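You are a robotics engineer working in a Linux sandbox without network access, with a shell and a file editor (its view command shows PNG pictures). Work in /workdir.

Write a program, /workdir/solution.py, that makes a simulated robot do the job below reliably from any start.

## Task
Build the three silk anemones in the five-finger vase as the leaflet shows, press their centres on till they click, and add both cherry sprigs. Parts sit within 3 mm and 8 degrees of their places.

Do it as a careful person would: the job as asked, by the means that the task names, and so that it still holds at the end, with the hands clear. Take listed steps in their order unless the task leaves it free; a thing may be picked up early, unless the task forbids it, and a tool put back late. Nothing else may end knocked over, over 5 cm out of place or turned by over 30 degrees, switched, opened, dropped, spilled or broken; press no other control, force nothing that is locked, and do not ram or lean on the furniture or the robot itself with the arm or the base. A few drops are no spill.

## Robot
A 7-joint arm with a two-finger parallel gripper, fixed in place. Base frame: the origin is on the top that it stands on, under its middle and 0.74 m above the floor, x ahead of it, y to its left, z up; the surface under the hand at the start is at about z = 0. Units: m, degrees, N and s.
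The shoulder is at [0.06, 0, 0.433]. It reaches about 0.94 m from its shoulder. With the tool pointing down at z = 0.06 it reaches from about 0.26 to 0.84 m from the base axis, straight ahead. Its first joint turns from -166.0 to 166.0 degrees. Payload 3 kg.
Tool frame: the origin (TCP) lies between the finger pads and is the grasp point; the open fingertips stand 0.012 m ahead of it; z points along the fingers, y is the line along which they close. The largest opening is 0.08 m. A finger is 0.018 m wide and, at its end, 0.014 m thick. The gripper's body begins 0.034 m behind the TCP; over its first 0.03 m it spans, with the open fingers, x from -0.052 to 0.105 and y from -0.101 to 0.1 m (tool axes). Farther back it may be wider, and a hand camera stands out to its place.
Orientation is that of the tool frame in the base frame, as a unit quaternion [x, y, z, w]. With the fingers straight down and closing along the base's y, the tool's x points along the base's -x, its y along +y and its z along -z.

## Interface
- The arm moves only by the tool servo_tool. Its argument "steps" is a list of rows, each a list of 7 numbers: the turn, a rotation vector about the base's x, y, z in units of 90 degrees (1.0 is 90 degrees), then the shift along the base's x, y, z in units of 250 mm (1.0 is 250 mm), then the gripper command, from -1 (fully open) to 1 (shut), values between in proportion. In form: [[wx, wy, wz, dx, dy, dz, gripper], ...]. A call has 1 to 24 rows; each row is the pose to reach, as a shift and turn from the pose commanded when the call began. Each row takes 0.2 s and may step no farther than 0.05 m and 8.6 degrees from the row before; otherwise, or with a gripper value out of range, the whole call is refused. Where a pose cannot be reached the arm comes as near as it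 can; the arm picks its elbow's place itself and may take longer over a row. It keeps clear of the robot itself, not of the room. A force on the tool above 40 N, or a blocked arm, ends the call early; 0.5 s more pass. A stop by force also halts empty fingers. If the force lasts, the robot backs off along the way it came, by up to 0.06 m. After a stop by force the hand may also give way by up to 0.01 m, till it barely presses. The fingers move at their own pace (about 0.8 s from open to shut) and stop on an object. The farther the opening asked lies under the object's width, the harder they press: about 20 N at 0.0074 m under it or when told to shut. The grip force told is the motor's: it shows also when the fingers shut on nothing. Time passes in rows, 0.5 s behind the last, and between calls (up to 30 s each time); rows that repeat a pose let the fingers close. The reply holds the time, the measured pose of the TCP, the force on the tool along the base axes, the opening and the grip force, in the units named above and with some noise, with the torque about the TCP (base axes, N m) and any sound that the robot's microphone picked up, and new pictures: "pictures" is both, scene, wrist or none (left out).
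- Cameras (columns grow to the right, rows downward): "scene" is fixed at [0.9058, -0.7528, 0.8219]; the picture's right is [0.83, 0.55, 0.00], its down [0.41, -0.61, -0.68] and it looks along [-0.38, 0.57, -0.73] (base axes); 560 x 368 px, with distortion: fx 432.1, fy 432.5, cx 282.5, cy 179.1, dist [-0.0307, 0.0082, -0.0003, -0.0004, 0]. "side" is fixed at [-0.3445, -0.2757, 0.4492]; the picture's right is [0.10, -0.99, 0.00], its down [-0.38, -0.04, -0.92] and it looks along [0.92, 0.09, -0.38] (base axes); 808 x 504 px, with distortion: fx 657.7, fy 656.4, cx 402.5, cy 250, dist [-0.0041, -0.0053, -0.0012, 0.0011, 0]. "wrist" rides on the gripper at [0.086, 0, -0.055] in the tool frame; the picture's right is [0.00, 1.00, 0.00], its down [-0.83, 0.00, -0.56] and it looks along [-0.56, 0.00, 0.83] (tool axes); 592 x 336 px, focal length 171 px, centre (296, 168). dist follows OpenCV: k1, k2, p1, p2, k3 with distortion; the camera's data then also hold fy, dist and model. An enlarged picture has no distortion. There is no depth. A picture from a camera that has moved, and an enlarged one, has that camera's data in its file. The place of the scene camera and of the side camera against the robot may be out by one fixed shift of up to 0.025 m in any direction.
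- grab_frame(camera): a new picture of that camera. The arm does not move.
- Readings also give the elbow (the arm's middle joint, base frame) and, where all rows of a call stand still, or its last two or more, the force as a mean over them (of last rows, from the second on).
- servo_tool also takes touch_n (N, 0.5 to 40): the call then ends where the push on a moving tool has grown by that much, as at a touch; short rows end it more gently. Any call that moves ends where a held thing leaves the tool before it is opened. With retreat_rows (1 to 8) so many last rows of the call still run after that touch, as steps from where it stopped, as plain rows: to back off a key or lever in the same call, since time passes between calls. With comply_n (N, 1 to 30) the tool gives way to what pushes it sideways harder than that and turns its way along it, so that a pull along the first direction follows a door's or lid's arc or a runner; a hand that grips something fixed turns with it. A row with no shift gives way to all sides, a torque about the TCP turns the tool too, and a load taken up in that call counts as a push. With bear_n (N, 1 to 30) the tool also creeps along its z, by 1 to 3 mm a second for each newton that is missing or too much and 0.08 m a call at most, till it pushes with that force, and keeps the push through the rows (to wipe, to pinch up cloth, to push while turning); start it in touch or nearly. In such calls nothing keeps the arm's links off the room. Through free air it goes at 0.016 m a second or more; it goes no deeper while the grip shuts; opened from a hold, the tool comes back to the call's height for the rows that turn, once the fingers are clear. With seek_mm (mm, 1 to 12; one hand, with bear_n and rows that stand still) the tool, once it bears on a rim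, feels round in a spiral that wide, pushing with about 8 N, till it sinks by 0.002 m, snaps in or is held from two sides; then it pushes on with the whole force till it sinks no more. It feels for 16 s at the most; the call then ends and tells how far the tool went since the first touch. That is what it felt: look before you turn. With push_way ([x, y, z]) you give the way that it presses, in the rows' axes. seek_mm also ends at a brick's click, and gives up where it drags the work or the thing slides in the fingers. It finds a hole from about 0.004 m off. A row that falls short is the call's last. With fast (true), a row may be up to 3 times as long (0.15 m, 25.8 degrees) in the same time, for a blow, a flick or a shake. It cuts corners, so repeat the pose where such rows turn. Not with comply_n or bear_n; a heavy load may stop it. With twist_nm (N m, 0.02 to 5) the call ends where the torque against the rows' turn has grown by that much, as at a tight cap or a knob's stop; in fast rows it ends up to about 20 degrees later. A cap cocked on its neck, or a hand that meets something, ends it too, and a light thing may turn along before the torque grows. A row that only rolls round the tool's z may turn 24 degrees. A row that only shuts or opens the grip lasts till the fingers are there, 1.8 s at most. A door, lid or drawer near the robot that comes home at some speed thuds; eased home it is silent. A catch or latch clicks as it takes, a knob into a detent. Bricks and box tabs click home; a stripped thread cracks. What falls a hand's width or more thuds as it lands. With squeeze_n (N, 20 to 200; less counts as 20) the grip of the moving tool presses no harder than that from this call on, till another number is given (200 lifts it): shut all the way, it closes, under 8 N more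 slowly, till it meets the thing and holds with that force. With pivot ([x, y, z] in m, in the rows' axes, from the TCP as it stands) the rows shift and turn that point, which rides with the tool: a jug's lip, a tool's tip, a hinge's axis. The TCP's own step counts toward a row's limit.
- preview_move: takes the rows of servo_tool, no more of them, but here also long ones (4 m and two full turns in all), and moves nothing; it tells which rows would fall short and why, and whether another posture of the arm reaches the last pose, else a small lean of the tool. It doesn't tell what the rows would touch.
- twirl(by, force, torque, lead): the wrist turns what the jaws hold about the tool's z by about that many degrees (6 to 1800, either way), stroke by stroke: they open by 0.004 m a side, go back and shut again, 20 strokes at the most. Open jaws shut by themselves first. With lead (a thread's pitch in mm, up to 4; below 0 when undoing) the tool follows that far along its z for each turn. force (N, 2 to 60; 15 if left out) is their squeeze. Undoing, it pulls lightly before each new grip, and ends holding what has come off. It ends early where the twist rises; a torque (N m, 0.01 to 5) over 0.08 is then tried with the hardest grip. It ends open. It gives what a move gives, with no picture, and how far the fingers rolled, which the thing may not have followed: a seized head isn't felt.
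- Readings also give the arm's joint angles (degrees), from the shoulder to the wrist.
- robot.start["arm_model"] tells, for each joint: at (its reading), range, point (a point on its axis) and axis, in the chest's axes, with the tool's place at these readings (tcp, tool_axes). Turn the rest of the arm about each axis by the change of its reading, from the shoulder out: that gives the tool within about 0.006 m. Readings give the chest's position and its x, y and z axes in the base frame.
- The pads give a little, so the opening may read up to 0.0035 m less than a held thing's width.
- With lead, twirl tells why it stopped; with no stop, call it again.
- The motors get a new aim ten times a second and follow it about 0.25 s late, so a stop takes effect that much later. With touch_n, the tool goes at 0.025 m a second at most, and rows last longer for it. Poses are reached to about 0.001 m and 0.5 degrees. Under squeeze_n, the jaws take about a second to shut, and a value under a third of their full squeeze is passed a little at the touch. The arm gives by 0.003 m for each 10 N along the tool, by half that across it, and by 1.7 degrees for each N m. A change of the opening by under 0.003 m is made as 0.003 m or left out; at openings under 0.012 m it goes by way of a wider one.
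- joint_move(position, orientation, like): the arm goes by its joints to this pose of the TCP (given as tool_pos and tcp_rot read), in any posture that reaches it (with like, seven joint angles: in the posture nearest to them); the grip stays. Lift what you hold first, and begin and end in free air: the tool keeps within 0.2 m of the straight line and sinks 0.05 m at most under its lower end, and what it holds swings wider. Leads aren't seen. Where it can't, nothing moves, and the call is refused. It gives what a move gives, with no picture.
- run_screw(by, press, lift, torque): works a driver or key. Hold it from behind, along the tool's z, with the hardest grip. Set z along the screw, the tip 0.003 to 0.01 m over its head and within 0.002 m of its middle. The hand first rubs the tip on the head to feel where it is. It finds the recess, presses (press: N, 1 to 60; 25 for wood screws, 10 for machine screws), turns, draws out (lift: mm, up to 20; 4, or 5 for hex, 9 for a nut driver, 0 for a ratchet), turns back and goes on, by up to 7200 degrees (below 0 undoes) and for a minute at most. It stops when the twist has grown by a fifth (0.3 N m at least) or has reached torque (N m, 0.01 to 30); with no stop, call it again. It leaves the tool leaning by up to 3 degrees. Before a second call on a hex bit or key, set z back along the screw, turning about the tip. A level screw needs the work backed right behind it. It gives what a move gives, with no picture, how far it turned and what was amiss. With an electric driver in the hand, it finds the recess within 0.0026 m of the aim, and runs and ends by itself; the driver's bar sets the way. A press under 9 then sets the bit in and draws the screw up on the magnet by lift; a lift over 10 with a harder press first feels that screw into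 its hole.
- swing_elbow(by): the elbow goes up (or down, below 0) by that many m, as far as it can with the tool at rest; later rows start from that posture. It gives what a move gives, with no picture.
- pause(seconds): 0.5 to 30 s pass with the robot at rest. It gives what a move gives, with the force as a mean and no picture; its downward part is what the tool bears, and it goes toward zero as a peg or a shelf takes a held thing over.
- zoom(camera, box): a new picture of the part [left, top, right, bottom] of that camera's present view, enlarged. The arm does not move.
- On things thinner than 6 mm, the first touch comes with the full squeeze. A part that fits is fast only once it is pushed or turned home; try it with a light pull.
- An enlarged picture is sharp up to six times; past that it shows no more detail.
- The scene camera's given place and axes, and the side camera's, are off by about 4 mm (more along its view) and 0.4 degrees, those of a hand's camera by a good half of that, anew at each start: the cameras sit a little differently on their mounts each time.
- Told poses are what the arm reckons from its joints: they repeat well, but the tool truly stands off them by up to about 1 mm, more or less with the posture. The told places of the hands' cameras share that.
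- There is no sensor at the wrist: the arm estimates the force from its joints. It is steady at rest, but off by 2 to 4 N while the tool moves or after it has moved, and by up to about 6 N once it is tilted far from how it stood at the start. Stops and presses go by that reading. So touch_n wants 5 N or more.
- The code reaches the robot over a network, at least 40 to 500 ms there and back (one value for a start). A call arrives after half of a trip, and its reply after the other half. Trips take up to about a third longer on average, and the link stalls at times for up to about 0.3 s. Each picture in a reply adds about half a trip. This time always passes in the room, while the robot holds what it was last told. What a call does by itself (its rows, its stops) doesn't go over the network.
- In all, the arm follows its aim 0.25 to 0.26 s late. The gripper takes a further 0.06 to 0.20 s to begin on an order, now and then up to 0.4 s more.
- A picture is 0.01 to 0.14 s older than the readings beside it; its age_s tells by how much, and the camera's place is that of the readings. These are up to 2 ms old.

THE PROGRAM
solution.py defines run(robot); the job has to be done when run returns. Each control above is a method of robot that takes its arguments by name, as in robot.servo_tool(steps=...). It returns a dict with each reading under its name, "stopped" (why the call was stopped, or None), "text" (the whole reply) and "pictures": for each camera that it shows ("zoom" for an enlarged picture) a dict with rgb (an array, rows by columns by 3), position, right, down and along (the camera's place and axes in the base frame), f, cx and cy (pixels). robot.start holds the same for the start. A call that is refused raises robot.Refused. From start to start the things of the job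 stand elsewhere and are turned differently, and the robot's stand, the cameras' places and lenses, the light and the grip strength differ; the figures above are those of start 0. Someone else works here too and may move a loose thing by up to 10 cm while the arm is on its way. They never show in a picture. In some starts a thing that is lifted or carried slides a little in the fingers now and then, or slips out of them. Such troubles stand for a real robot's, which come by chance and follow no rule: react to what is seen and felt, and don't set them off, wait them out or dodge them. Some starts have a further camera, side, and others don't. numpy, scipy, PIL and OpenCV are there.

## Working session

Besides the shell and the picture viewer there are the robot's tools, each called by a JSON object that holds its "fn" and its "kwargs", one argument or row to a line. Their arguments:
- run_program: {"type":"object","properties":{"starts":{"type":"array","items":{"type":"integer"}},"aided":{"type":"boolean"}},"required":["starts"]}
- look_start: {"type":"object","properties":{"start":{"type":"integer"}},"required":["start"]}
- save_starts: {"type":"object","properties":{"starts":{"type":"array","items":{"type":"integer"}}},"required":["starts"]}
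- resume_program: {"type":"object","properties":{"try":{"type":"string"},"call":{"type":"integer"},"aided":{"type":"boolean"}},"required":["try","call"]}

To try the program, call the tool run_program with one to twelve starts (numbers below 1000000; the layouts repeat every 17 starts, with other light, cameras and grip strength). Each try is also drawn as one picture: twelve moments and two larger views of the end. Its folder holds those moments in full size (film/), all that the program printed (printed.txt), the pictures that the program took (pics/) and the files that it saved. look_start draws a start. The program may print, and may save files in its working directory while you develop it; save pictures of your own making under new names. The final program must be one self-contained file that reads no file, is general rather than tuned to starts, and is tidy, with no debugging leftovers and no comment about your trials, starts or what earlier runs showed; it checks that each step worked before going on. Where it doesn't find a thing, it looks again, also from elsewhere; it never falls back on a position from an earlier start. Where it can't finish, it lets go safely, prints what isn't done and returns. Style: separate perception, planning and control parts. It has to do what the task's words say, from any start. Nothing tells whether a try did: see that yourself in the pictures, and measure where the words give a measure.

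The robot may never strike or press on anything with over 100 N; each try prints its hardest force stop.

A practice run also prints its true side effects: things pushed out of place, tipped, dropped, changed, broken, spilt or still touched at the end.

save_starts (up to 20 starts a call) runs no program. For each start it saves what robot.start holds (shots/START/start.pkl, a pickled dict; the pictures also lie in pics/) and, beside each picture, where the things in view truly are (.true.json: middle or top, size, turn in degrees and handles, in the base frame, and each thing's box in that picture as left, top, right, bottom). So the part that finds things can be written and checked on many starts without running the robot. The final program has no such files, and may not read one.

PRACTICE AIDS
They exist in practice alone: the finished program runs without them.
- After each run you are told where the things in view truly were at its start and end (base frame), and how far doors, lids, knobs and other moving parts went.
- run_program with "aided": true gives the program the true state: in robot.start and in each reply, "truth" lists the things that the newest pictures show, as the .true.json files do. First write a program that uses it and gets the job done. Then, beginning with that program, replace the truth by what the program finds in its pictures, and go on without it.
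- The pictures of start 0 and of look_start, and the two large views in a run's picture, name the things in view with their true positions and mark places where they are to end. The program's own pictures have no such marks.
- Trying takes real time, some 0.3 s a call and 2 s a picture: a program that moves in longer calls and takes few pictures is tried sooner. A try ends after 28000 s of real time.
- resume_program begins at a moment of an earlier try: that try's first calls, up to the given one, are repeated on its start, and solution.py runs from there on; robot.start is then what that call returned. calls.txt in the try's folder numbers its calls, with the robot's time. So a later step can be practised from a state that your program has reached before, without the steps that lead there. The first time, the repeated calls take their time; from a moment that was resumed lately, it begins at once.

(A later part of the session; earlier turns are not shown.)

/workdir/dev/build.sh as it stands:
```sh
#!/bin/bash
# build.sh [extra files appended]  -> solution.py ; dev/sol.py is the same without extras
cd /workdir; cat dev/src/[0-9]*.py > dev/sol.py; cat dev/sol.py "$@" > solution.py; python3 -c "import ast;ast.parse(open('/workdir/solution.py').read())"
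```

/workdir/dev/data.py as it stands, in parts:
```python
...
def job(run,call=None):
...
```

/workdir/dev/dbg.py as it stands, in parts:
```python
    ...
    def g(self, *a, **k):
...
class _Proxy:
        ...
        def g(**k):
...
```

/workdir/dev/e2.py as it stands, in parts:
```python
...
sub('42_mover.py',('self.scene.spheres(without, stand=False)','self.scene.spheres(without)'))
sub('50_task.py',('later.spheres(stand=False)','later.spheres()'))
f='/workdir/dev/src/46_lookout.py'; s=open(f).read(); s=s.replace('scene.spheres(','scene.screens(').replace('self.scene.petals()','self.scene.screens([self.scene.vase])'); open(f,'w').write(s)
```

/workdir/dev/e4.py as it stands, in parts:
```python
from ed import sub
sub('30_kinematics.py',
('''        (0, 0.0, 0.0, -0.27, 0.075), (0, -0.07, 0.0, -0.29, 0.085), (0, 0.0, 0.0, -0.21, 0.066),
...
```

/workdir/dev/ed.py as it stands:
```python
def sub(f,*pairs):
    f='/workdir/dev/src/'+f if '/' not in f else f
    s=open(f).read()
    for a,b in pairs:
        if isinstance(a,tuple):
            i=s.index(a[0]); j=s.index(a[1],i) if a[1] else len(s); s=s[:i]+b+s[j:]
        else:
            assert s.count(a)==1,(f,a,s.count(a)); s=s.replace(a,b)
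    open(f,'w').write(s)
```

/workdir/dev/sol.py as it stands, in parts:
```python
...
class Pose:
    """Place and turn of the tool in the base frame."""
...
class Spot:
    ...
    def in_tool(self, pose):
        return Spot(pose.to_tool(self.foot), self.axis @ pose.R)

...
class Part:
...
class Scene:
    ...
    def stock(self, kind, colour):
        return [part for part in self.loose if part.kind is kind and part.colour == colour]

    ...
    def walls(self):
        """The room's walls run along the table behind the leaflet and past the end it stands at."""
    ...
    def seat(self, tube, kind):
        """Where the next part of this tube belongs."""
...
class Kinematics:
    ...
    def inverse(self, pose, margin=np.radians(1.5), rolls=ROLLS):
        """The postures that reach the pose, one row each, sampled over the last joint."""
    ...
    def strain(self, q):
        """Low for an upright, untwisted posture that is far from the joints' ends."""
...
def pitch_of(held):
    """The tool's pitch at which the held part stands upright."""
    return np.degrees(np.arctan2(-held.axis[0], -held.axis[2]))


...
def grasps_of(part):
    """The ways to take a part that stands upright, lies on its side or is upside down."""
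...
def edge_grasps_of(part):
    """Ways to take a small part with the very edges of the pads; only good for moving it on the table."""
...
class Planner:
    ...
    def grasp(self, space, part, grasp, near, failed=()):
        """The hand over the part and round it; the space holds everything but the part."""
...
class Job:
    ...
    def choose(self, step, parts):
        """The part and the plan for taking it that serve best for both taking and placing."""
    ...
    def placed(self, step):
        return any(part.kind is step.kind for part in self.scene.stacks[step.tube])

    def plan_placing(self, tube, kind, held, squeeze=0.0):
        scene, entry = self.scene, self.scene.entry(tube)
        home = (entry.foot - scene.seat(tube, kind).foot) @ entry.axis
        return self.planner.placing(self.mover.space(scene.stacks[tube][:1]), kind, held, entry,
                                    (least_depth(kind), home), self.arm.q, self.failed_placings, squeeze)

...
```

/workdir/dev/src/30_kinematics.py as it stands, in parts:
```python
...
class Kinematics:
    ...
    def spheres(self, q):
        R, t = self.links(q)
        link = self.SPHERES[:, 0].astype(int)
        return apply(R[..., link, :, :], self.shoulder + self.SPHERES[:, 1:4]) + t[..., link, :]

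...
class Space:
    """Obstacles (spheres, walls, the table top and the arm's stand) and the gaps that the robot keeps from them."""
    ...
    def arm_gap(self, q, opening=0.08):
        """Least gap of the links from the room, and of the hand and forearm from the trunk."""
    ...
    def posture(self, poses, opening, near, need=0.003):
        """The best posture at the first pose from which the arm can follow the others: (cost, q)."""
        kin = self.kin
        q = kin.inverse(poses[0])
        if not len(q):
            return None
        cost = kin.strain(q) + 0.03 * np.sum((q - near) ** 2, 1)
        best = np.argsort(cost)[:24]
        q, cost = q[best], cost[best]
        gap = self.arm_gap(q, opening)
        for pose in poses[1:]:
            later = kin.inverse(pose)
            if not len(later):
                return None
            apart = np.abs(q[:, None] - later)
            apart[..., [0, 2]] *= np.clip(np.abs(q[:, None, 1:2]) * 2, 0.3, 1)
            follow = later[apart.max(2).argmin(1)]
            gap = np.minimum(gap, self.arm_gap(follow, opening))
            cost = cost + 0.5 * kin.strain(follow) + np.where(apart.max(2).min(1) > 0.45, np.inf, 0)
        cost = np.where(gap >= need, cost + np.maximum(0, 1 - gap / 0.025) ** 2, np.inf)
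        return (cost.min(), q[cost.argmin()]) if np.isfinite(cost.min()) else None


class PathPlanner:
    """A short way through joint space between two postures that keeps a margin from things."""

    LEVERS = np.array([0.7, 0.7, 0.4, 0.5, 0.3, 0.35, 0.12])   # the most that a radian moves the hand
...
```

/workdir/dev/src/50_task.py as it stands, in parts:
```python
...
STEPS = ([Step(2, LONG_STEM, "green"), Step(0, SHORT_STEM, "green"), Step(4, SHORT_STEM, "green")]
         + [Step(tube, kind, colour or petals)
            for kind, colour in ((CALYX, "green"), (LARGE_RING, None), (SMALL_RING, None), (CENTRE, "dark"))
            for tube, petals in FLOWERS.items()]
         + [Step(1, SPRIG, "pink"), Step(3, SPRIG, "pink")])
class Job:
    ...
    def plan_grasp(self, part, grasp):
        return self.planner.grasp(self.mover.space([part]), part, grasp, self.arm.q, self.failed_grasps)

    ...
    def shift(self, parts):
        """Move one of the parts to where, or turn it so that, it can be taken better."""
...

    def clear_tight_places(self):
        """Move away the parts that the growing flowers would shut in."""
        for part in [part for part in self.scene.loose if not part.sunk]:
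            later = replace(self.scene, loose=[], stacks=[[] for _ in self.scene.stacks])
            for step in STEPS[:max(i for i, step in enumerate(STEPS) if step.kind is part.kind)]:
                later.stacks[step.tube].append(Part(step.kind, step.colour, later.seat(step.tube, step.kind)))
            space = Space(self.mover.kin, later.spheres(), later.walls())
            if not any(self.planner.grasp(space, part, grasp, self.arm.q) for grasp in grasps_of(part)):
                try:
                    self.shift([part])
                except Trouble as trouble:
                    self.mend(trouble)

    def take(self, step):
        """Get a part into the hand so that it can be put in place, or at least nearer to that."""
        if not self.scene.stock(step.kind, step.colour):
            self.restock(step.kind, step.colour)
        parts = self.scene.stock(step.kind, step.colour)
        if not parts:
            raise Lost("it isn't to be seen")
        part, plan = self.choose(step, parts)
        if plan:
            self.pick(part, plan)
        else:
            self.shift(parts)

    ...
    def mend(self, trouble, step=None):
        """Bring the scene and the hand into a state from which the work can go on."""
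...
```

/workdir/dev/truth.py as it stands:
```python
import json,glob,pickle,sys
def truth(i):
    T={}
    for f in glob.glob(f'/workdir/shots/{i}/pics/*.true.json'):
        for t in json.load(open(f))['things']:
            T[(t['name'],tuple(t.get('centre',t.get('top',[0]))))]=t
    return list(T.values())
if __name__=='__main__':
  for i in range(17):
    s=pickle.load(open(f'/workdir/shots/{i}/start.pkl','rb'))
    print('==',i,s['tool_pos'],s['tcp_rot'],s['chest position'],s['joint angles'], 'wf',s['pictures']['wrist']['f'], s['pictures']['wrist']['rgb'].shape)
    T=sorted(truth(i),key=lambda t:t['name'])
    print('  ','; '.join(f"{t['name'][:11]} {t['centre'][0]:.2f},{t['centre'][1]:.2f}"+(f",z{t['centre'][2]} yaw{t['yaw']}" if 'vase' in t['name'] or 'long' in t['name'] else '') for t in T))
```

```bash
cd /workdir; cat > solution.py <<'E'
def run(robot):
    s=robot.start
    print(s['joint angles'], s['elbow'], s['tool_pos'], s['tcp_rot'], s['text'][-400:])
E
cd dev; python3 - <<'E'
from data import *
np.set_printoptions(precision=3,suppress=True,linewidth=200)
j=job('059_start128'); k=j.mover.kin
R=S.Rotation.from_quat([0.706, -0.703, 0.062, 0.061]).as_matrix()
for z in (0.164,0.146,0.119):
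    q=k.inverse(S.Pose(np.array([0.2695,-0.162,z]),R),0.0)
    print(z,len(q))
    for x in np.degrees(q[np.argsort(q[:,6])]):
        if x[1]>0 and x[6]<-150: print('   ',x.round(), k.strain(np.radians(x)).round(2))
E
```

```text
0.164 78
    [ -23.   10.   11.  165.  102.  -12. -204.] 2.18
    [ -31.   10.   19.  166.   98.  -13. -200.] 1.86
    [ -75.   20.   60.  167.   88.  -27. -196.] 2.46
    [ -58.   13.   45.  167.   92.  -19. -196.] 1.96
    [  67.   28.  -70.  170.   94.   16. -184.] 3.53
    [  37.   12.  -45.  170.   86.   -2. -184.] 2.06
    [  23.    9.  -32.  171.   81.   -5. -180.] 1.87
    [  79.   50.  -74.  171.   99.   38. -180.] 6.01
    [  86.   68.  -72.  172.  104.   56. -176.] 7.75
    [  18.    8.  -28.  172.   76.   -6. -176.] 1.86
    [  92.   82.  -69.  173.  108.   70. -172.] 8.56
    [  16.    8.  -27.  173.   72.   -7. -172.] 1.9
0.146 94
    [  31.   19.  -38.  164.  108.    2. -204.] 2.73
    [  39.   21.  -45.  165.  105.    5. -200.] 2.59
    [  48.   24.  -52.  166.  104.    9. -196.] 2.86
    [  57.   30.  -59.  167.  103.   16. -192.] 3.41
    [  66.   38.  -65.  168.  103.   25. -188.] 4.32
    [ -67.   22.   51.  169.   76.  -27. -184.] 2.24
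    [  73.   49.  -67.  169.  104.   36. -184.] 5.53
    [ -59.   19.   44.  170.   73.  -23. -180.] 1.82
    [  80.   61.  -68.  170.  107.   48. -180.] 6.77
    [ -52.   16.   38.  171.   70.  -21. -176.] 1.71
    [  85.   73.  -67.  171.  110.   60. -176.] 7.69
    [ -46.   15.   32.  172.   67.  -19. -172.] 1.66
    [  91.   84.  -65.  172.  113.   70. -172.] 8.15
    [  96.   93.  -61.  173.  117.   80. -168.] 8.38
    [ -41.   14.   26.  173.   63.  -17. -168.] 1.66
    [ -35.   13.   21.  174.   59.  -16. -164.] 1.68
0.119 101
    [  43.   33.  -47.  162.  114.   14. -204.] 3.74
    [  49.   36.  -51.  163.  113.   19. -200.] 3.78
    [  55.   41.  -54.  164.  112.   24. -196.] 4.18
    [  61.   46.  -57.  165.  112.   30. -192.] 4.75
    [  67.   53.  -60.  166.  112.   37. -188.] 5.44
    [  73.   61.  -61.  167.  113.   45. -184.] 6.18
    [  79.   69.  -61.  168.  114.   54. -180.] 6.83
    [  84.   77.  -60.  169.  117.   62. -176.] 7.29
    [ -60.   28.   41.  170.   61.  -31. -172.] 2.43
    [  89.   85.  -58.  170.  119.   70. -172.] 7.51
    [  94.   93.  -56.  171.  122.   78. -168.] 7.63
    [ -55.   26.   36.  171.   58.  -29. -168.] 1.94
    [ -51.   25.   32.  171.   54.  -27. -164.] 1.64
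    [ -46.   23.   27.  172.   51.  -26. -160.] 1.48
    [ -42.   22.   23.  173.   47.  -24. -156.] 1.4
    [ -38.   21.   18.  174.   42.  -23. -152.] 1.38
```

{"fn": "resume_program", "kwargs": {
  "try": "059_start128",
  "call": 610
}}

```text
start 128: the program ran to its end; ended at 718 s after 0 calls; force stops 0; side effects: pressed on wallx- with the arm or base; picture: runs/061_start128/film.png
truly, at the start (base frame, m): five-finger vase middle [0.439, -0.241, 0.04], turned -9.0 degrees; short flower stem middle [0.092, -0.161, 0.065], turned -1.0 degrees; calyx middle [0.285, -0.36, 0.005], turned 35.0 degrees; large petal ring middle [0.672, -0.285, 0.009], turned 131.0 degrees; small petal ring middle [0.796, -0.104, 0.008], turned 151.0 degrees; long flower stem middle [0.224, -0.163, 0.083], turned -1.0 degrees; calyx middle [0.284, -0.303, 0.005], turned 5.0 degrees; large petal ring middle [0.79, -0.262, 0.009], turned -111.0 degrees; small petal ring middle [0.576, -0.402, 0.008], turned -72.0 degrees; short flower stem middle [0.136, -0.161, 0.065], turned -1.0 degrees; calyx middle [0.339, -0.116, 0.005], turned 26.0 degrees; large petal ring middle [0.393, -0.367, 0.009], turned -87.0 degrees; small petal ring middle [0.423, -0.075, 0.008], turned -43.0 degrees; cherry blossom sprig middle [0.268, -0.164, 0.063], turned -1.0 degrees; cherry blossom sprig middle [0.18, -0.162, 0.063], turned -1.0 degrees; flower centre middle [0.233, -0.03, 0.01], turned -40.0 degrees
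truly, at the end (base frame, m): five-finger vase middle [0.439, -0.241, 0.04], turned -9.0 degrees; short flower stem middle [0.53, -0.256, 0.106], turned 73.0 degrees; calyx middle [0.336, -0.224, 0.142], turned 99.0 degrees; large petal ring middle [0.545, -0.258, 0.156], turned 100.0 degrees; small petal ring middle [0.546, -0.258, 0.158], turned 150.0 degrees; long flower stem middle [0.439, -0.241, 0.126], turned -2.0 degrees; calyx middle [0.541, -0.257, 0.142], turned 23.0 degrees; large petal ring middle [0.439, -0.241, 0.196], turned -150.0 degrees; small petal ring middle [0.439, -0.241, 0.199], turned -61.0 degrees; short flower stem middle [0.347, -0.226, 0.106], turned -9.0 degrees; calyx middle [0.439, -0.24, 0.182], turned 36.0 degrees; large petal ring middle [0.332, -0.223, 0.155], turned -39.0 degrees; small petal ring middle [0.331, -0.224, 0.158], turned -61.0 degrees; cherry blossom sprig middle [0.268, -0.164, 0.063], turned -1.0 degrees; cherry blossom sprig middle [0.484, -0.249, 0.105], turned 21.0 degrees; flower centre middle [0.439, -0.241, 0.206], turned -100.0 degrees
[61.0, 27.5, -63.9, 168.7, 99.2, 16.3, -188.9] [0.211, 0.12, 0.696] [0.2724, -0.1567, 0.1529] [-0.702, 0.708, -0.058, -0.045]  0.12, 0.696]
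joints allow a turn about the tool's z of: [360.0, -20.0]
the upper arm leant on something, up to 167 N
chest position: [0.0001, -0.0, 0.433]
chest axes: [[1.0, 0.0, 0.0], [0.0, 1.0, 0.0], [0.0, 0.0, 1.0]]
hardest press of base, trunk or arm so far: 165 N
stops so far: 1
stopped in row 1: the arm was blocked (upper arm on something outside); the commanded pose is now the measured one
```

```bash
cd /workdir/dev; cat > fol.py <<'E'
"""fol.py runs... : how far the joints must go in the chosen plans' straight moves"""
from data import *
import glob,os
S._log=lambda *a:None
def follow(j,plan):
    k=j.mover.kin; later=k.inverse(plan.work); a=np.abs(plan.q-later); a[:,[0,2]]*=np.clip(abs(plan.q[1])*2,.3,1)
    return np.degrees(a.max(1).min())
for run in sys.argv[1:]:
    out=[]
    for f in sorted(glob.glob(f'/workdir/runs/{run}/state*.pkl')):
        j=job(run,int(f[-8:-4])); step=next((s for s in S.STEPS if not j.placed(s)),None)
        st=step and j.scene.stock(step.kind,step.colour)
        if not st: continue
        part,plan=j.choose(step,st)
        if not plan: out.append('none'); continue
        pl=j.plan_placing(step.tube,step.kind,part.spot.in_tool(plan.work))
        out.append(f"{follow(j,plan):.0f}/{follow(j,pl):.0f}"+(f"({plan.cost+pl.cost:.0f})" if plan.cost+pl.cost>8 else ''))
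    print(run[4:],*out,flush=True)
E
cd ..; dev/build.sh dev/dbg.py; cd dev; A="056_start109 056_start110 056_start111 056_start112 056_start113 056_start114 056_start115 059_start121 059_start128"; B="056_start117 056_start118 056_start119 056_start120 059_start122 059_start123 059_start124 059_start125 053_start99"; export OMP_NUM_THREADS=1 OPENBLAS_NUM_THREADS=1; time (python3 fol.py $A > fa.txt & python3 fol.py $B > fb.txt; wait); cat fa.txt fb.txt
```

```text
start109 11/7 11/9 12/5 6/15 9/7 10/10 5/10 9/6 18/8 6/7(13) 6/4(13) 7/6(13) 9/7(14) 8/4(15) 11/5(14) 12/11 13/4
start110 11/7 11/8 12/8 6/13 10/7 12/11 6/11 7/6 6/9 5/8(13) 9/4(13) 6/5(13) 10/11(15) 8/5(15) 11/4(15) 13/8 10/5
start111 11/6 13/5 12/9 9/6 8/14 11/8 6/5 6/9 9/7 7/4(13) 9/8(13) 6/5(13) 9/4(14) 5/7(14) 11/4(15) 12/5 22/8
start112 11/6 11/6 13/7 9/6 11/9 7/6 6/5 7/9 10/6 6/3(13) 7/6(13) 24/6(14) 9/3(14) 9/6(14) 8/4(15) 12/4 12/7
start113 11/8 11/5 12/10 9/7 11/14 11/10 7/5 7/12 6/9 18/6(13) 7/10(13) 6/6(13) 11/4(14) 11/13(15) 7/4(15) 12/5 25/7(8)
start114 11/8 13/6 12/7 11/9 8/11 12/10 9/7 6/12 7/10 7/5(13) 7/11(13) 14/6(13) 8/6(14) 9/11(15) 11/5(15) 12/6 13/6
start115 11/8 13/7 12/10 9/7 6/11 9/18 7/6 6/17 6/9 7/4(13) 11/12(13) 17/8(13) 10/5(14) 6/9(14) 9/6(15) 10/5 11/12
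start121 11/7 12/6 10/7 7/6 9/12 10/9 8/6 10/8 6/7 7/4(13) 5/6(13) 7/5(13) 10/4(14) 9/7(14) 6/4(15) 11/5 12/8
start128 11/6 13/5 12/9 9/6 8/14 11/8 6/5 6/10 9/8 7/4(13) 9/10(13) 6/5(13) 9/4(14) 5/7(14) 11/4(15) 12/5 22/8
start117 12/8 12/5 12/6 10/6 10/10 8/7 7/5 7/9 7/6 7/4(13) 9/6(13) 6/4(13) 10/4(14) 10/6(15) 10/5(15) 12/6 12/6
start118 12/7 12/8 13/9 8/12 11/6 11/7 14/9 7/5 9/6 6/6(13) 6/7(14) 5/5(13) 10/9(14) 6/4(14) 7/4(15) 12/6 12/5
start119 11/10 12/6 12/11 12/8 9/13 10/9 6/6 7/16 7/9 12/5(13) 6/12(13) 6/5(13) 8/4(14) 9/19(15) 6/9(14) 11/6 12/11
start120 5/7 5/5 6/10 7/6 8/11 15/6 9/11 11/9 none 11/3(13) 12/6(13) 8/4(13) 7/4(14) 6/6(14) 6/4(18) 6/4 5/6
start122 12/9 11/6 11/7 9/8 11/9 10/12 7/6 8/7 6/8 6/5(14) 6/5(13) 6/5(14) 10/5(14) 10/6(15) 12/6(15) 11/5 11/6
start123 11/7 12/11 12/6 11/8 11/7 9/9 8/6 24/11 6/6 7/4(13) 20/4(13) 6/4(13) 10/4(14) 11/4(14) 9/4(14) 11/5 11/5
start124 11/5 13/7 13/6 9/5 9/5 11/5 none none none none none none none none
start125 11/6 11/5 11/8 10/6 9/13 12/8 6/5 12/10 7/7 6/4(13) 8/7(13) 9/6(13) 9/4(14) 9/7(14) 10/5(15) 13/5 11/7
start99 11/7 12/10 12/7 6/13 10/7 9/8 6/11 7/6 18/9 6/7(13) 13/4(13) 6/5(13) 9/10(15) 6/4(15) none 23/14(8) 13/5(14)
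real	6m29.781s
user	12m14.482s
sys	0m0.686s
```

```bash
cd /workdir/runs; grep -h '~' 0[2-5]*/log.txt | sed 's/^\[[0-9]*\] *~ //; s/ F \[.*//; s/[0-9.]\+/N/g' | cut -c1-150 | sort | uniq -c | sort -rn | head -30; sl(){ awk -v a=$2 -v b=$3 -F'[][]' '$2>=a && $2<=b' 059_start$1/log.txt | grep -v 'fit_fallen\|fit_at' | cut -c1-200; }; sl 124 20 45;  cd ../dev; python3 - <<'E'
from data import *
j=job('059_start124'); s=j.scene
print(s.table, s.leaflet, s.vase, s.walls())
E
```

```text
    199 heard: snap | stopped in row N: TOUCH
    177 stopped in row N: TOUCH
     62 heard: thud
     56 out of reach, approached as far as the arm can: row N (row N: the arm is stretched; short by N m and N degrees)
     52 the forearm leant on something, up to N N
     34 out of reach, approached as far as the arm can: row N (row N: the arm would meet the robot's body; short by N m and N degrees)
     28 hardest press of base, trunk or arm so far: N N
     14 N times; it has an f, cx and cy of its own
     10 stopped in row N: the held thing left the tool; the commanded pose is now the measured one
      9 heard: thud | stopped: the held thing left the tool; the commanded pose is now the measured one
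      6 stopped: the force on the tool passed its limit at N N (the readings are from after the stop); the commanded pose is now the measured one
      6          ~~~~~~~^^^^^^^^^^^^^^^
      6              ~^^^^^^^^^^^^^^^
      5 stopped: the held thing left the tool; the commanded pose is now the measured one
      2 the upper arm leant on something, up to N N | hardest press of base, trunk or arm so far: N N | stopped in row N: the arm was blocked (upper arm on so
      2 the forearm leant on something, up to N N | stopped in row N: the arm was blocked (forearm on something outside); the commanded pose is now the measur
      2 stopped in row N: the force on the tool passed its limit at N N (the readings are from after the stop); the commanded pose is now the measured one
      2     ~~~~~~~~~~~~~~~^^
      2     ~~~~~~~~~~~~~~^^
      2     ~~~~~~~~~~~^^^^^^^^^^^^^
      2     ~~~~~~~~^^^
      1 the wrist leant on something, up to N N | hardest press of base, trunk or arm so far: N N | stopped: the force on the tool passed its limit at N N (th
      1 the upper arm leant on something, up to N N | hardest press of base, trunk or arm so far: N N | stopped in row N: the arm was blocked; the commanded p
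      1 heard: thud | stopped in row N: the held thing left the tool; the commanded pose is now the measured one
      1                                  ~~~~~~~~~~~~^^^^^^^
      1                                             ~~~~~~~~~~~~~~~~~~^^^^^^
      1                                                                                           ~~~~~~~~~~~~~~^^^^^^^^^^^^^^^^^^^^^^^
[23]   fit fit_vase<locate_vase [7, 8, 9, 10] sup 0.84 vis 4.08 [0.03 0.88 0.  ] [ 0.    0.   -0.12] [0.82 0.84 0.83 0.85] [ 0.28 -1.66  5.11] [-0.01 -0.02  0.08]
[25] survey -> centre [244. 309.]; calyx [299. 334.]; white small ring [337. 279.]; centre [215. 288.]; white large ring [580. 543.]; blue large ring [610. 201.]; red small ring [686. 248.]; calyx [31
[25] pick red large ring [688.93 421.41   0.  ] pitch -0 cost 0.19 q [  34.   71.    0.   60.   -0.   49. -196.]
[29] !! pick Missing the red large ring isn't where it should be
[29] find !! red large ring [0.69 0.42 0.01]
[33] examine [765.3  477.86   0.  ]
[37] FALLEN large ring (array([764.44, 476.05,   9.  ]), array([0., 0., 1.])) 0.93
[37] find -> True
[37] do_step 2 long stem green cpu 14
[37] pick long stem [293.94 148.47   6.  ] pitch 20 cost 0.23 q [  29.   -4.    5.  165.   -3.   39. -184.]
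Table(middle=array([0.37769578, 0.34373616, 0.        ]), yaw=np.float64(0.7733309000349325)) Leaflet(middle=array([0.51147219, 0.6431882 , 0.        ]), yaw=np.float64(0.7232519041680366)) Vase(middle=array([0.57202546, 0.39115918, 0.        ]), yaw=np.float64(2.2898043755531363)) [(array([0.13321284, 0.59419194, 0.        ]), array([ 0.69852266, -0.71558793, -0.        ])), (array([0.85713969, 0.81174635, 0.        ]), array([-0.71558793, -0.69852266, -0.        ]))]
```

View /workdir/runs/059_start124/film.png

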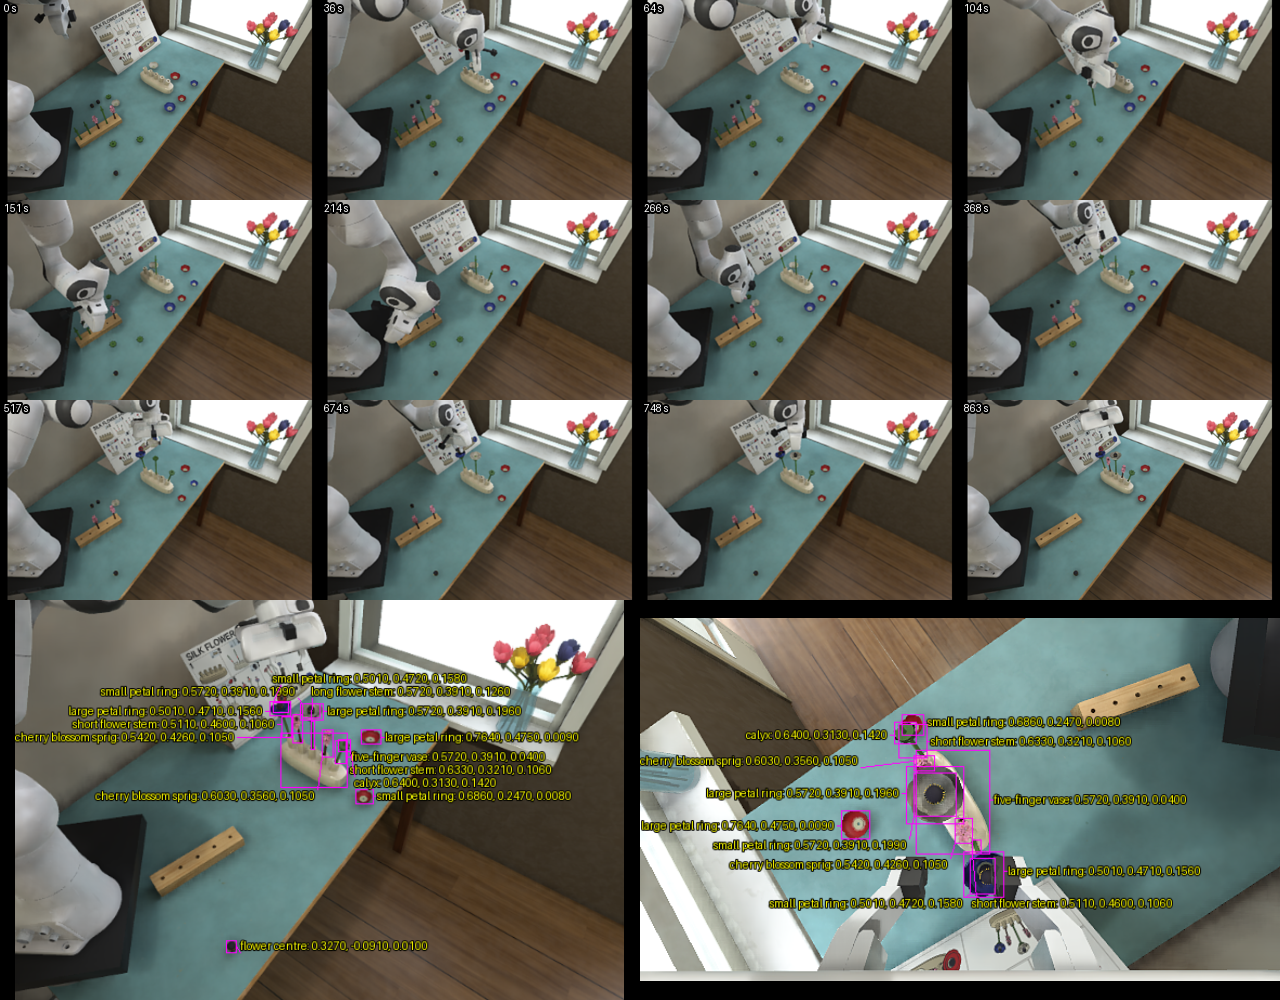

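```bash
cd /workdir/dev; cat > e.py <<'E'
from ed import sub
sub('50_task.py',
(("    def clear_tight_places(self):","    def take(self, step):"),
'''    def shut_in(self, part):
        """Whether the growing flowers would keep the hand from this part."""
        later = replace(self.scene, loose=[], stacks=[[] for _ in self.scene.stacks])
        for step in STEPS[:max(i for i, step in enumerate(STEPS) if step.kind is part.kind)]:
            later.stacks[step.tube].append(Part(step.kind, step.colour, later.seat(step.tube, step.kind)))
        space = Space(self.mover.kin, later.spheres(), later.walls())
        return not any(self.planner.grasp(space, part, grasp, self.arm.q) for grasp in grasps_of(part))

    def clear_tight_places(self):
        """Move away the parts that would get shut in; one that turns up elsewhere is judged anew."""
        judged = set()
        for _ in range(4):
            for part in [part for part in self.scene.loose if not part.sunk and part not in judged]:
                judged.add(part)
                try:
                    if part in self.scene.loose and self.shut_in(part):
                        self.shift([part])
                except Trouble as trouble:
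                    self.mend(trouble)

'''))
sub('30_kinematics.py',
(("            apart = np.abs(q[:, None] - later)","        cost = np.where(gap >= need"),
'''            apart = np.abs(q[:, None] - later)
            apart[..., [0, 2]] *= np.clip(np.abs(q[:, None, 1:2]) * 2, 0.3, 1)
            apart = apart.max(2)
            travel = apart.min(1)
            # Where the joints have far to go, the arm may as well swing its elbow the other way.
            likely = apart <= np.clip(2.5 * travel - 0.3, travel, 0.8)[:, None]
            gaps = np.full(len(later), np.inf)
            gaps[likely.any(0)] = self.arm_gap(later[likely.any(0)], opening) if likely.any() else []
            gap = np.minimum(gap, np.where(likely, gaps, np.inf).min(1))
            cost = (cost + 0.5 * kin.strain(later[apart.argmin(1)])
                    + np.where(travel < 0.45, (np.maximum(travel - 0.22, 0) / 0.1) ** 2, np.inf))
'''))
E
python3 e.py; sed -i 's/            likely = apart <= np.clip(2.5 \* travel - 0.3, travel, 0.8)\[:, None\]/            likely = apart <= np.maximum(np.minimum(2.5 * travel - 0.3, 0.8), travel)[:, None]/; s/ if likely.any() else \[\]$//' src/30_kinematics.py; sed -n '/def posture/,/^class/p' src/30_kinematics.py; cd ..; dev/build.sh dev/dbg.py; cd dev; cat > t1.py <<'E'
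from data import *
S._log=lambda *a:None
np.set_printoptions(precision=2,suppress=True,linewidth=200)
j=job('059_start124',37); p=j.scene.stock(S.LARGE_RING,'red')[0]
print(j.shut_in(p), [(round(S.pitch_of(g.held)),round(pl.cost,1)) for g in S.grasps_of(p) for pl in [j.plan_grasp(p,g)] if pl], sum(bool(j.plan_grasp(p,g)) for g in S.edge_grasps_of(p)))
j=job('059_start128',604); st=S.STEPS[-1]
part,plan=j.choose(st,j.scene.stock(st.kind,st.colour)); print(plan.cost,np.degrees(plan.q))
E
python3 t1.py
```

```text
    def posture(self, poses, opening, near, need=0.003):
        """The best posture at the first pose from which the arm can follow the others: (cost, q)."""
        kin = self.kin
        q = kin.inverse(poses[0])
        if not len(q):
            return None
        cost = kin.strain(q) + 0.03 * np.sum((q - near) ** 2, 1)
        best = np.argsort(cost)[:24]
        q, cost = q[best], cost[best]
        gap = self.arm_gap(q, opening)
        for pose in poses[1:]:
            later = kin.inverse(pose)
            if not len(later):
                return None
            apart = np.abs(q[:, None] - later)
            apart[..., [0, 2]] *= np.clip(np.abs(q[:, None, 1:2]) * 2, 0.3, 1)
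            apart = apart.max(2)
            travel = apart.min(1)
            # Where the joints have far to go, the arm may as well swing its elbow the other way.
            likely = apart <= np.maximum(np.minimum(2.5 * travel - 0.3, 0.8), travel)[:, None]
            gaps = np.full(len(later), np.inf)
            gaps[likely.any(0)] = self.arm_gap(later[likely.any(0)], opening)
            gap = np.minimum(gap, np.where(likely, gaps, np.inf).min(1))
            cost = (cost + 0.5 * kin.strain(later[apart.argmin(1)])
                    + np.where(travel < 0.45, (np.maximum(travel - 0.22, 0) / 0.1) ** 2, np.inf))
        cost = np.where(gap >= need, cost + np.maximum(0, 1 - gap / 0.025) ** 2, np.inf)
        return (cost.min(), q[cost.argmin()]) if np.isfinite(cost.min()) else None


class PathPlanner:
True [] 7
4.442970867813533 [ -44.37    4.19   -9.39  166.94 -107.86    2.21  -56.  ]
```

```bash
cd /workdir/runs; sl(){ awk -v a=$2 -v b=$3 -F'[][]' '$2>=a && $2<=b' 059_start$1/log.txt | grep -v 'fit_fallen\|fit_at' | cut -c1-170; }; sl 126 612 664;  sl 126 740 790; echo; sl 130 270 296; sl 130 355 385; echo; sl 131 76 100
```

```text
[627]   fit fit_part<fit_held_rod [126] sup 0.90 vis 1.12 [ 0.14 -0.19 -0.17] [-0.71  1.36  0.  ]
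[627] measure_held -> 3.8 w 17.7 held [75.21  0.98 85.23] [-0.66 -0.01 -0.75]
[628]   fit fit_mouth<measure_entry [127] sup 0.79 vis 0.98 [-0.77  0.05  0.11] [0. 0. 0.]
[635] SHOWN 1.0 0.6666666666666666
[635] !! still_holds false
[636] !! insert false
[655]   fit fit_part<fit_held_rod [129] sup 0.97 vis 0.91 [-0.15  0.09 -0.27] [ 0.24 -0.06  0.  ]
[655] measure_held -> 0.5 w 17.3 held [74.98  0.72 85.04] [-0.66 -0.   -0.75]
[656]   fit fit_mouth<measure_entry [130] sup 0.78 vis 1.00 [-1.02 -0.99  0.11] [0. 0. 0.]
[663] SHOWN 1.0 0.8571428571428571
[663] !! still_holds false
[664] !! insert false
[664] !! place VaseMoved the vase isn't where it was
[664] look_again !!
[740]   fit fit_vase<locate_vase [138, 139] sup 0.63 vis 2.19 [0.02 0.14 0.  ] [ 0.    0.   -0.04] [0.6  0.67]
[748]   fit fit_part<fit_held_rod [140] sup 0.90 vis 1.09 [ 0.07  0.01 -0.25] [-0.21  1.09  0.  ]
[748] measure_held -> 3.0 w 17.0 held [76.65  1.03 83.34] [-0.68 -0.01 -0.74]
[749]   fit fit_mouth<measure_entry [141] sup 0.79 vis 0.98 [-0.84 -0.04  0.11] [0. 0. 0.]
[756] SHOWN 1.0 0.6666666666666666
[756] !! still_holds false
[757] !! insert false
[776]   fit fit_part<fit_held_rod [143] sup 0.97 vis 0.93 [-0.18  0.19 -0.26] [-0.01 -0.15  0.  ]
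[776] measure_held -> 0.5 w 17.0 held [76.25  1.23 83.28] [-0.67 -0.01 -0.74]
[777]   fit fit_mouth<measure_entry [144] sup 0.77 vis 1.00 [-0.64 -1.08  0.11] [0. 0. 0.]
[784] SHOWN 1.0 0.5
[785] DEPTH sprig 3 12.9 12.3
[786] SHOWN 1.0 0.2857142857142857

[277]   fit fit_part<fit_held [65] sup 0.70 vis 1.00 [ 0.38 -0.28 -0.56] [-0.67 -0.81  0.  ]
[277] measure_held -> 1.2 w 57.0 held [-2.93 -0.02 17.63] [ 0.19 -0.01 -0.98]
[278]   fit fit_pin<measure_entry [66] sup 0.32 vis 1.30 [ 2.47 -1.53  0.09] [0.32 1.57 0.  ]
[285]   fit fit_part<still_held [67] sup 0.76 vis 1.00 [ 0.13 -0.52  0.03] [-0.12  0.36  0.  ]
[286]    ~ stopped in row 3: TOUCH F [0.  1.7 2.7]
[286] DEPTH blue large ring 4 0.1 15.9
[287] !! insert false
[289]   fit fit_part<fit_held [68] sup 0.77 vis 1.00 [-0.41 -0.36 -0.06] [-0.13 -0.03  0.  ]
[289] measure_held -> 0.6 w 57.0 held [-3.35 -0.34 17.56] [ 0.19 -0.01 -0.98]
[290]   fit fit_pin<measure_entry [69] sup 0.30 vis 1.30 [-1.29 -1.9   0.07] [ 0.91 -0.29  0.  ]
[290] !! measure_entry false
[292]   fit fit_part<fit_held [70] sup 0.92 vis 1.00 [0.66 0.33 0.13] [-0.21  0.64  0.  ]
[292] measure_held -> 1.3 w 57.0 held [-2.49  0.06 17.73] [ 0.18 -0.02 -0.98]
[293]   fit fit_pin<measure_entry [71] sup 0.27 vis 1.30 [0.34 2.13 0.05] [-0.65  0.42  0.  ]
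[293] !! measure_entry false
[293] !! place VaseMoved the vase isn't where it was
[293] look_again !!
[362]   fit fit_vase<locate_vase [78, 79] sup 0.54 vis 2.78 [0.24 0.35 0.  ] [0.   0.   0.05] [0.31 0.78]
[362] !! locate_vase false
[362] look_again -> centre [348. -88.]; blue small ring [ 627. -190.]; white small ring [ 516. -404.]; centre [ 152. -270.]; white large ring [ 644. -284.]; centre [ 307.
[366]   fit fit_part<fit_held [80] sup 0.78 vis 1.00 [-1.12  0.18 -0.45] [-0.49  0.05  0.  ]
[366] measure_held -> 1.5 w 57.0 held [-3.6   0.38 17.29] [ 0.18 -0.03 -0.98]
[367]   fit fit_pin<measure_entry [81] sup 0.59 vis 1.30 [-2.7   1.12  0.02] [-0.64 -1.01  0.  ]
[372]   fit fit_part<still_held [82] sup 0.78 vis 1.00 [0.2  0.06 0.42] [0.06 0.23 0.  ]
[373]    ~ stopped in row 6: TOUCH F [0.8 0.4 1.5]
[373] DEPTH blue large ring 4 15.9 15.9
[374]   fit fit_part<still_held [83] sup 0.81 vis 1.00 [ 0.02 -0.    0.25] [ 0.07 -0.29  0.  ]
[377]   fit sits_home<sees_home [84] sup 0.89 vis 0.69 [ 0.49 -0.59  0.28] [ 0.22 -0.22  0.  ]
[377] SEAT blue large ring 0.28 0.3 0.89
[377] do_step 2 large ring white cpu 62
[377] pick white large ring [ 644.1  -284.41    0.  ] pitch -0 cost 0.15 q [-26.  52.  -0.  98.   0.  30.  24.]

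[82]   fit fit_part<fit_held_rod [21] sup 0.76 vis 1.11 [-0.5   0.76  0.44] [0.08 1.86 0.  ]
[82] measure_held -> 3.9 w 4.7 held [72.43  0.65 81.4 ] [-0.67 -0.   -0.74]
[83]   fit fit_mouth<measure_entry [22] sup 0.93 vis 0.98 [-0.5   0.38  0.14] [0. 0. 0.]
[87] SHOWN 0.875 0.0
[88]    ~ stopped in row 3: TOUCH F [ 0.2 -0.3  1.4]
[88] DEPTH short stem 0 -0.3 28.3
[89] !! insert false
[94]   fit fit_part<fit_held_rod [24] sup 0.94 vis 1.10 [-0.47  0.32  0.5 ] [ 0.09 -2.45  0.  ]
[94] !! slid 6.6 w 4.7 held [68.41  0.84 84.92] [-0.64 -0.   -0.77]
[96]   fit fit_part<fit_held_rod [25] sup 0.93 vis 1.09 [-0.29 -0.33  0.11] [ 0.04 -0.02  0.  ]
[96] measure_held -> 0.5 w 4.7 held [68.09  0.45 85.05] [-0.64  0.   -0.77]
[97]   fit fit_mouth<measure_entry [26] sup 0.88 vis 1.00 [-0.48  1.21  0.14] [0. 0. 0.]
```

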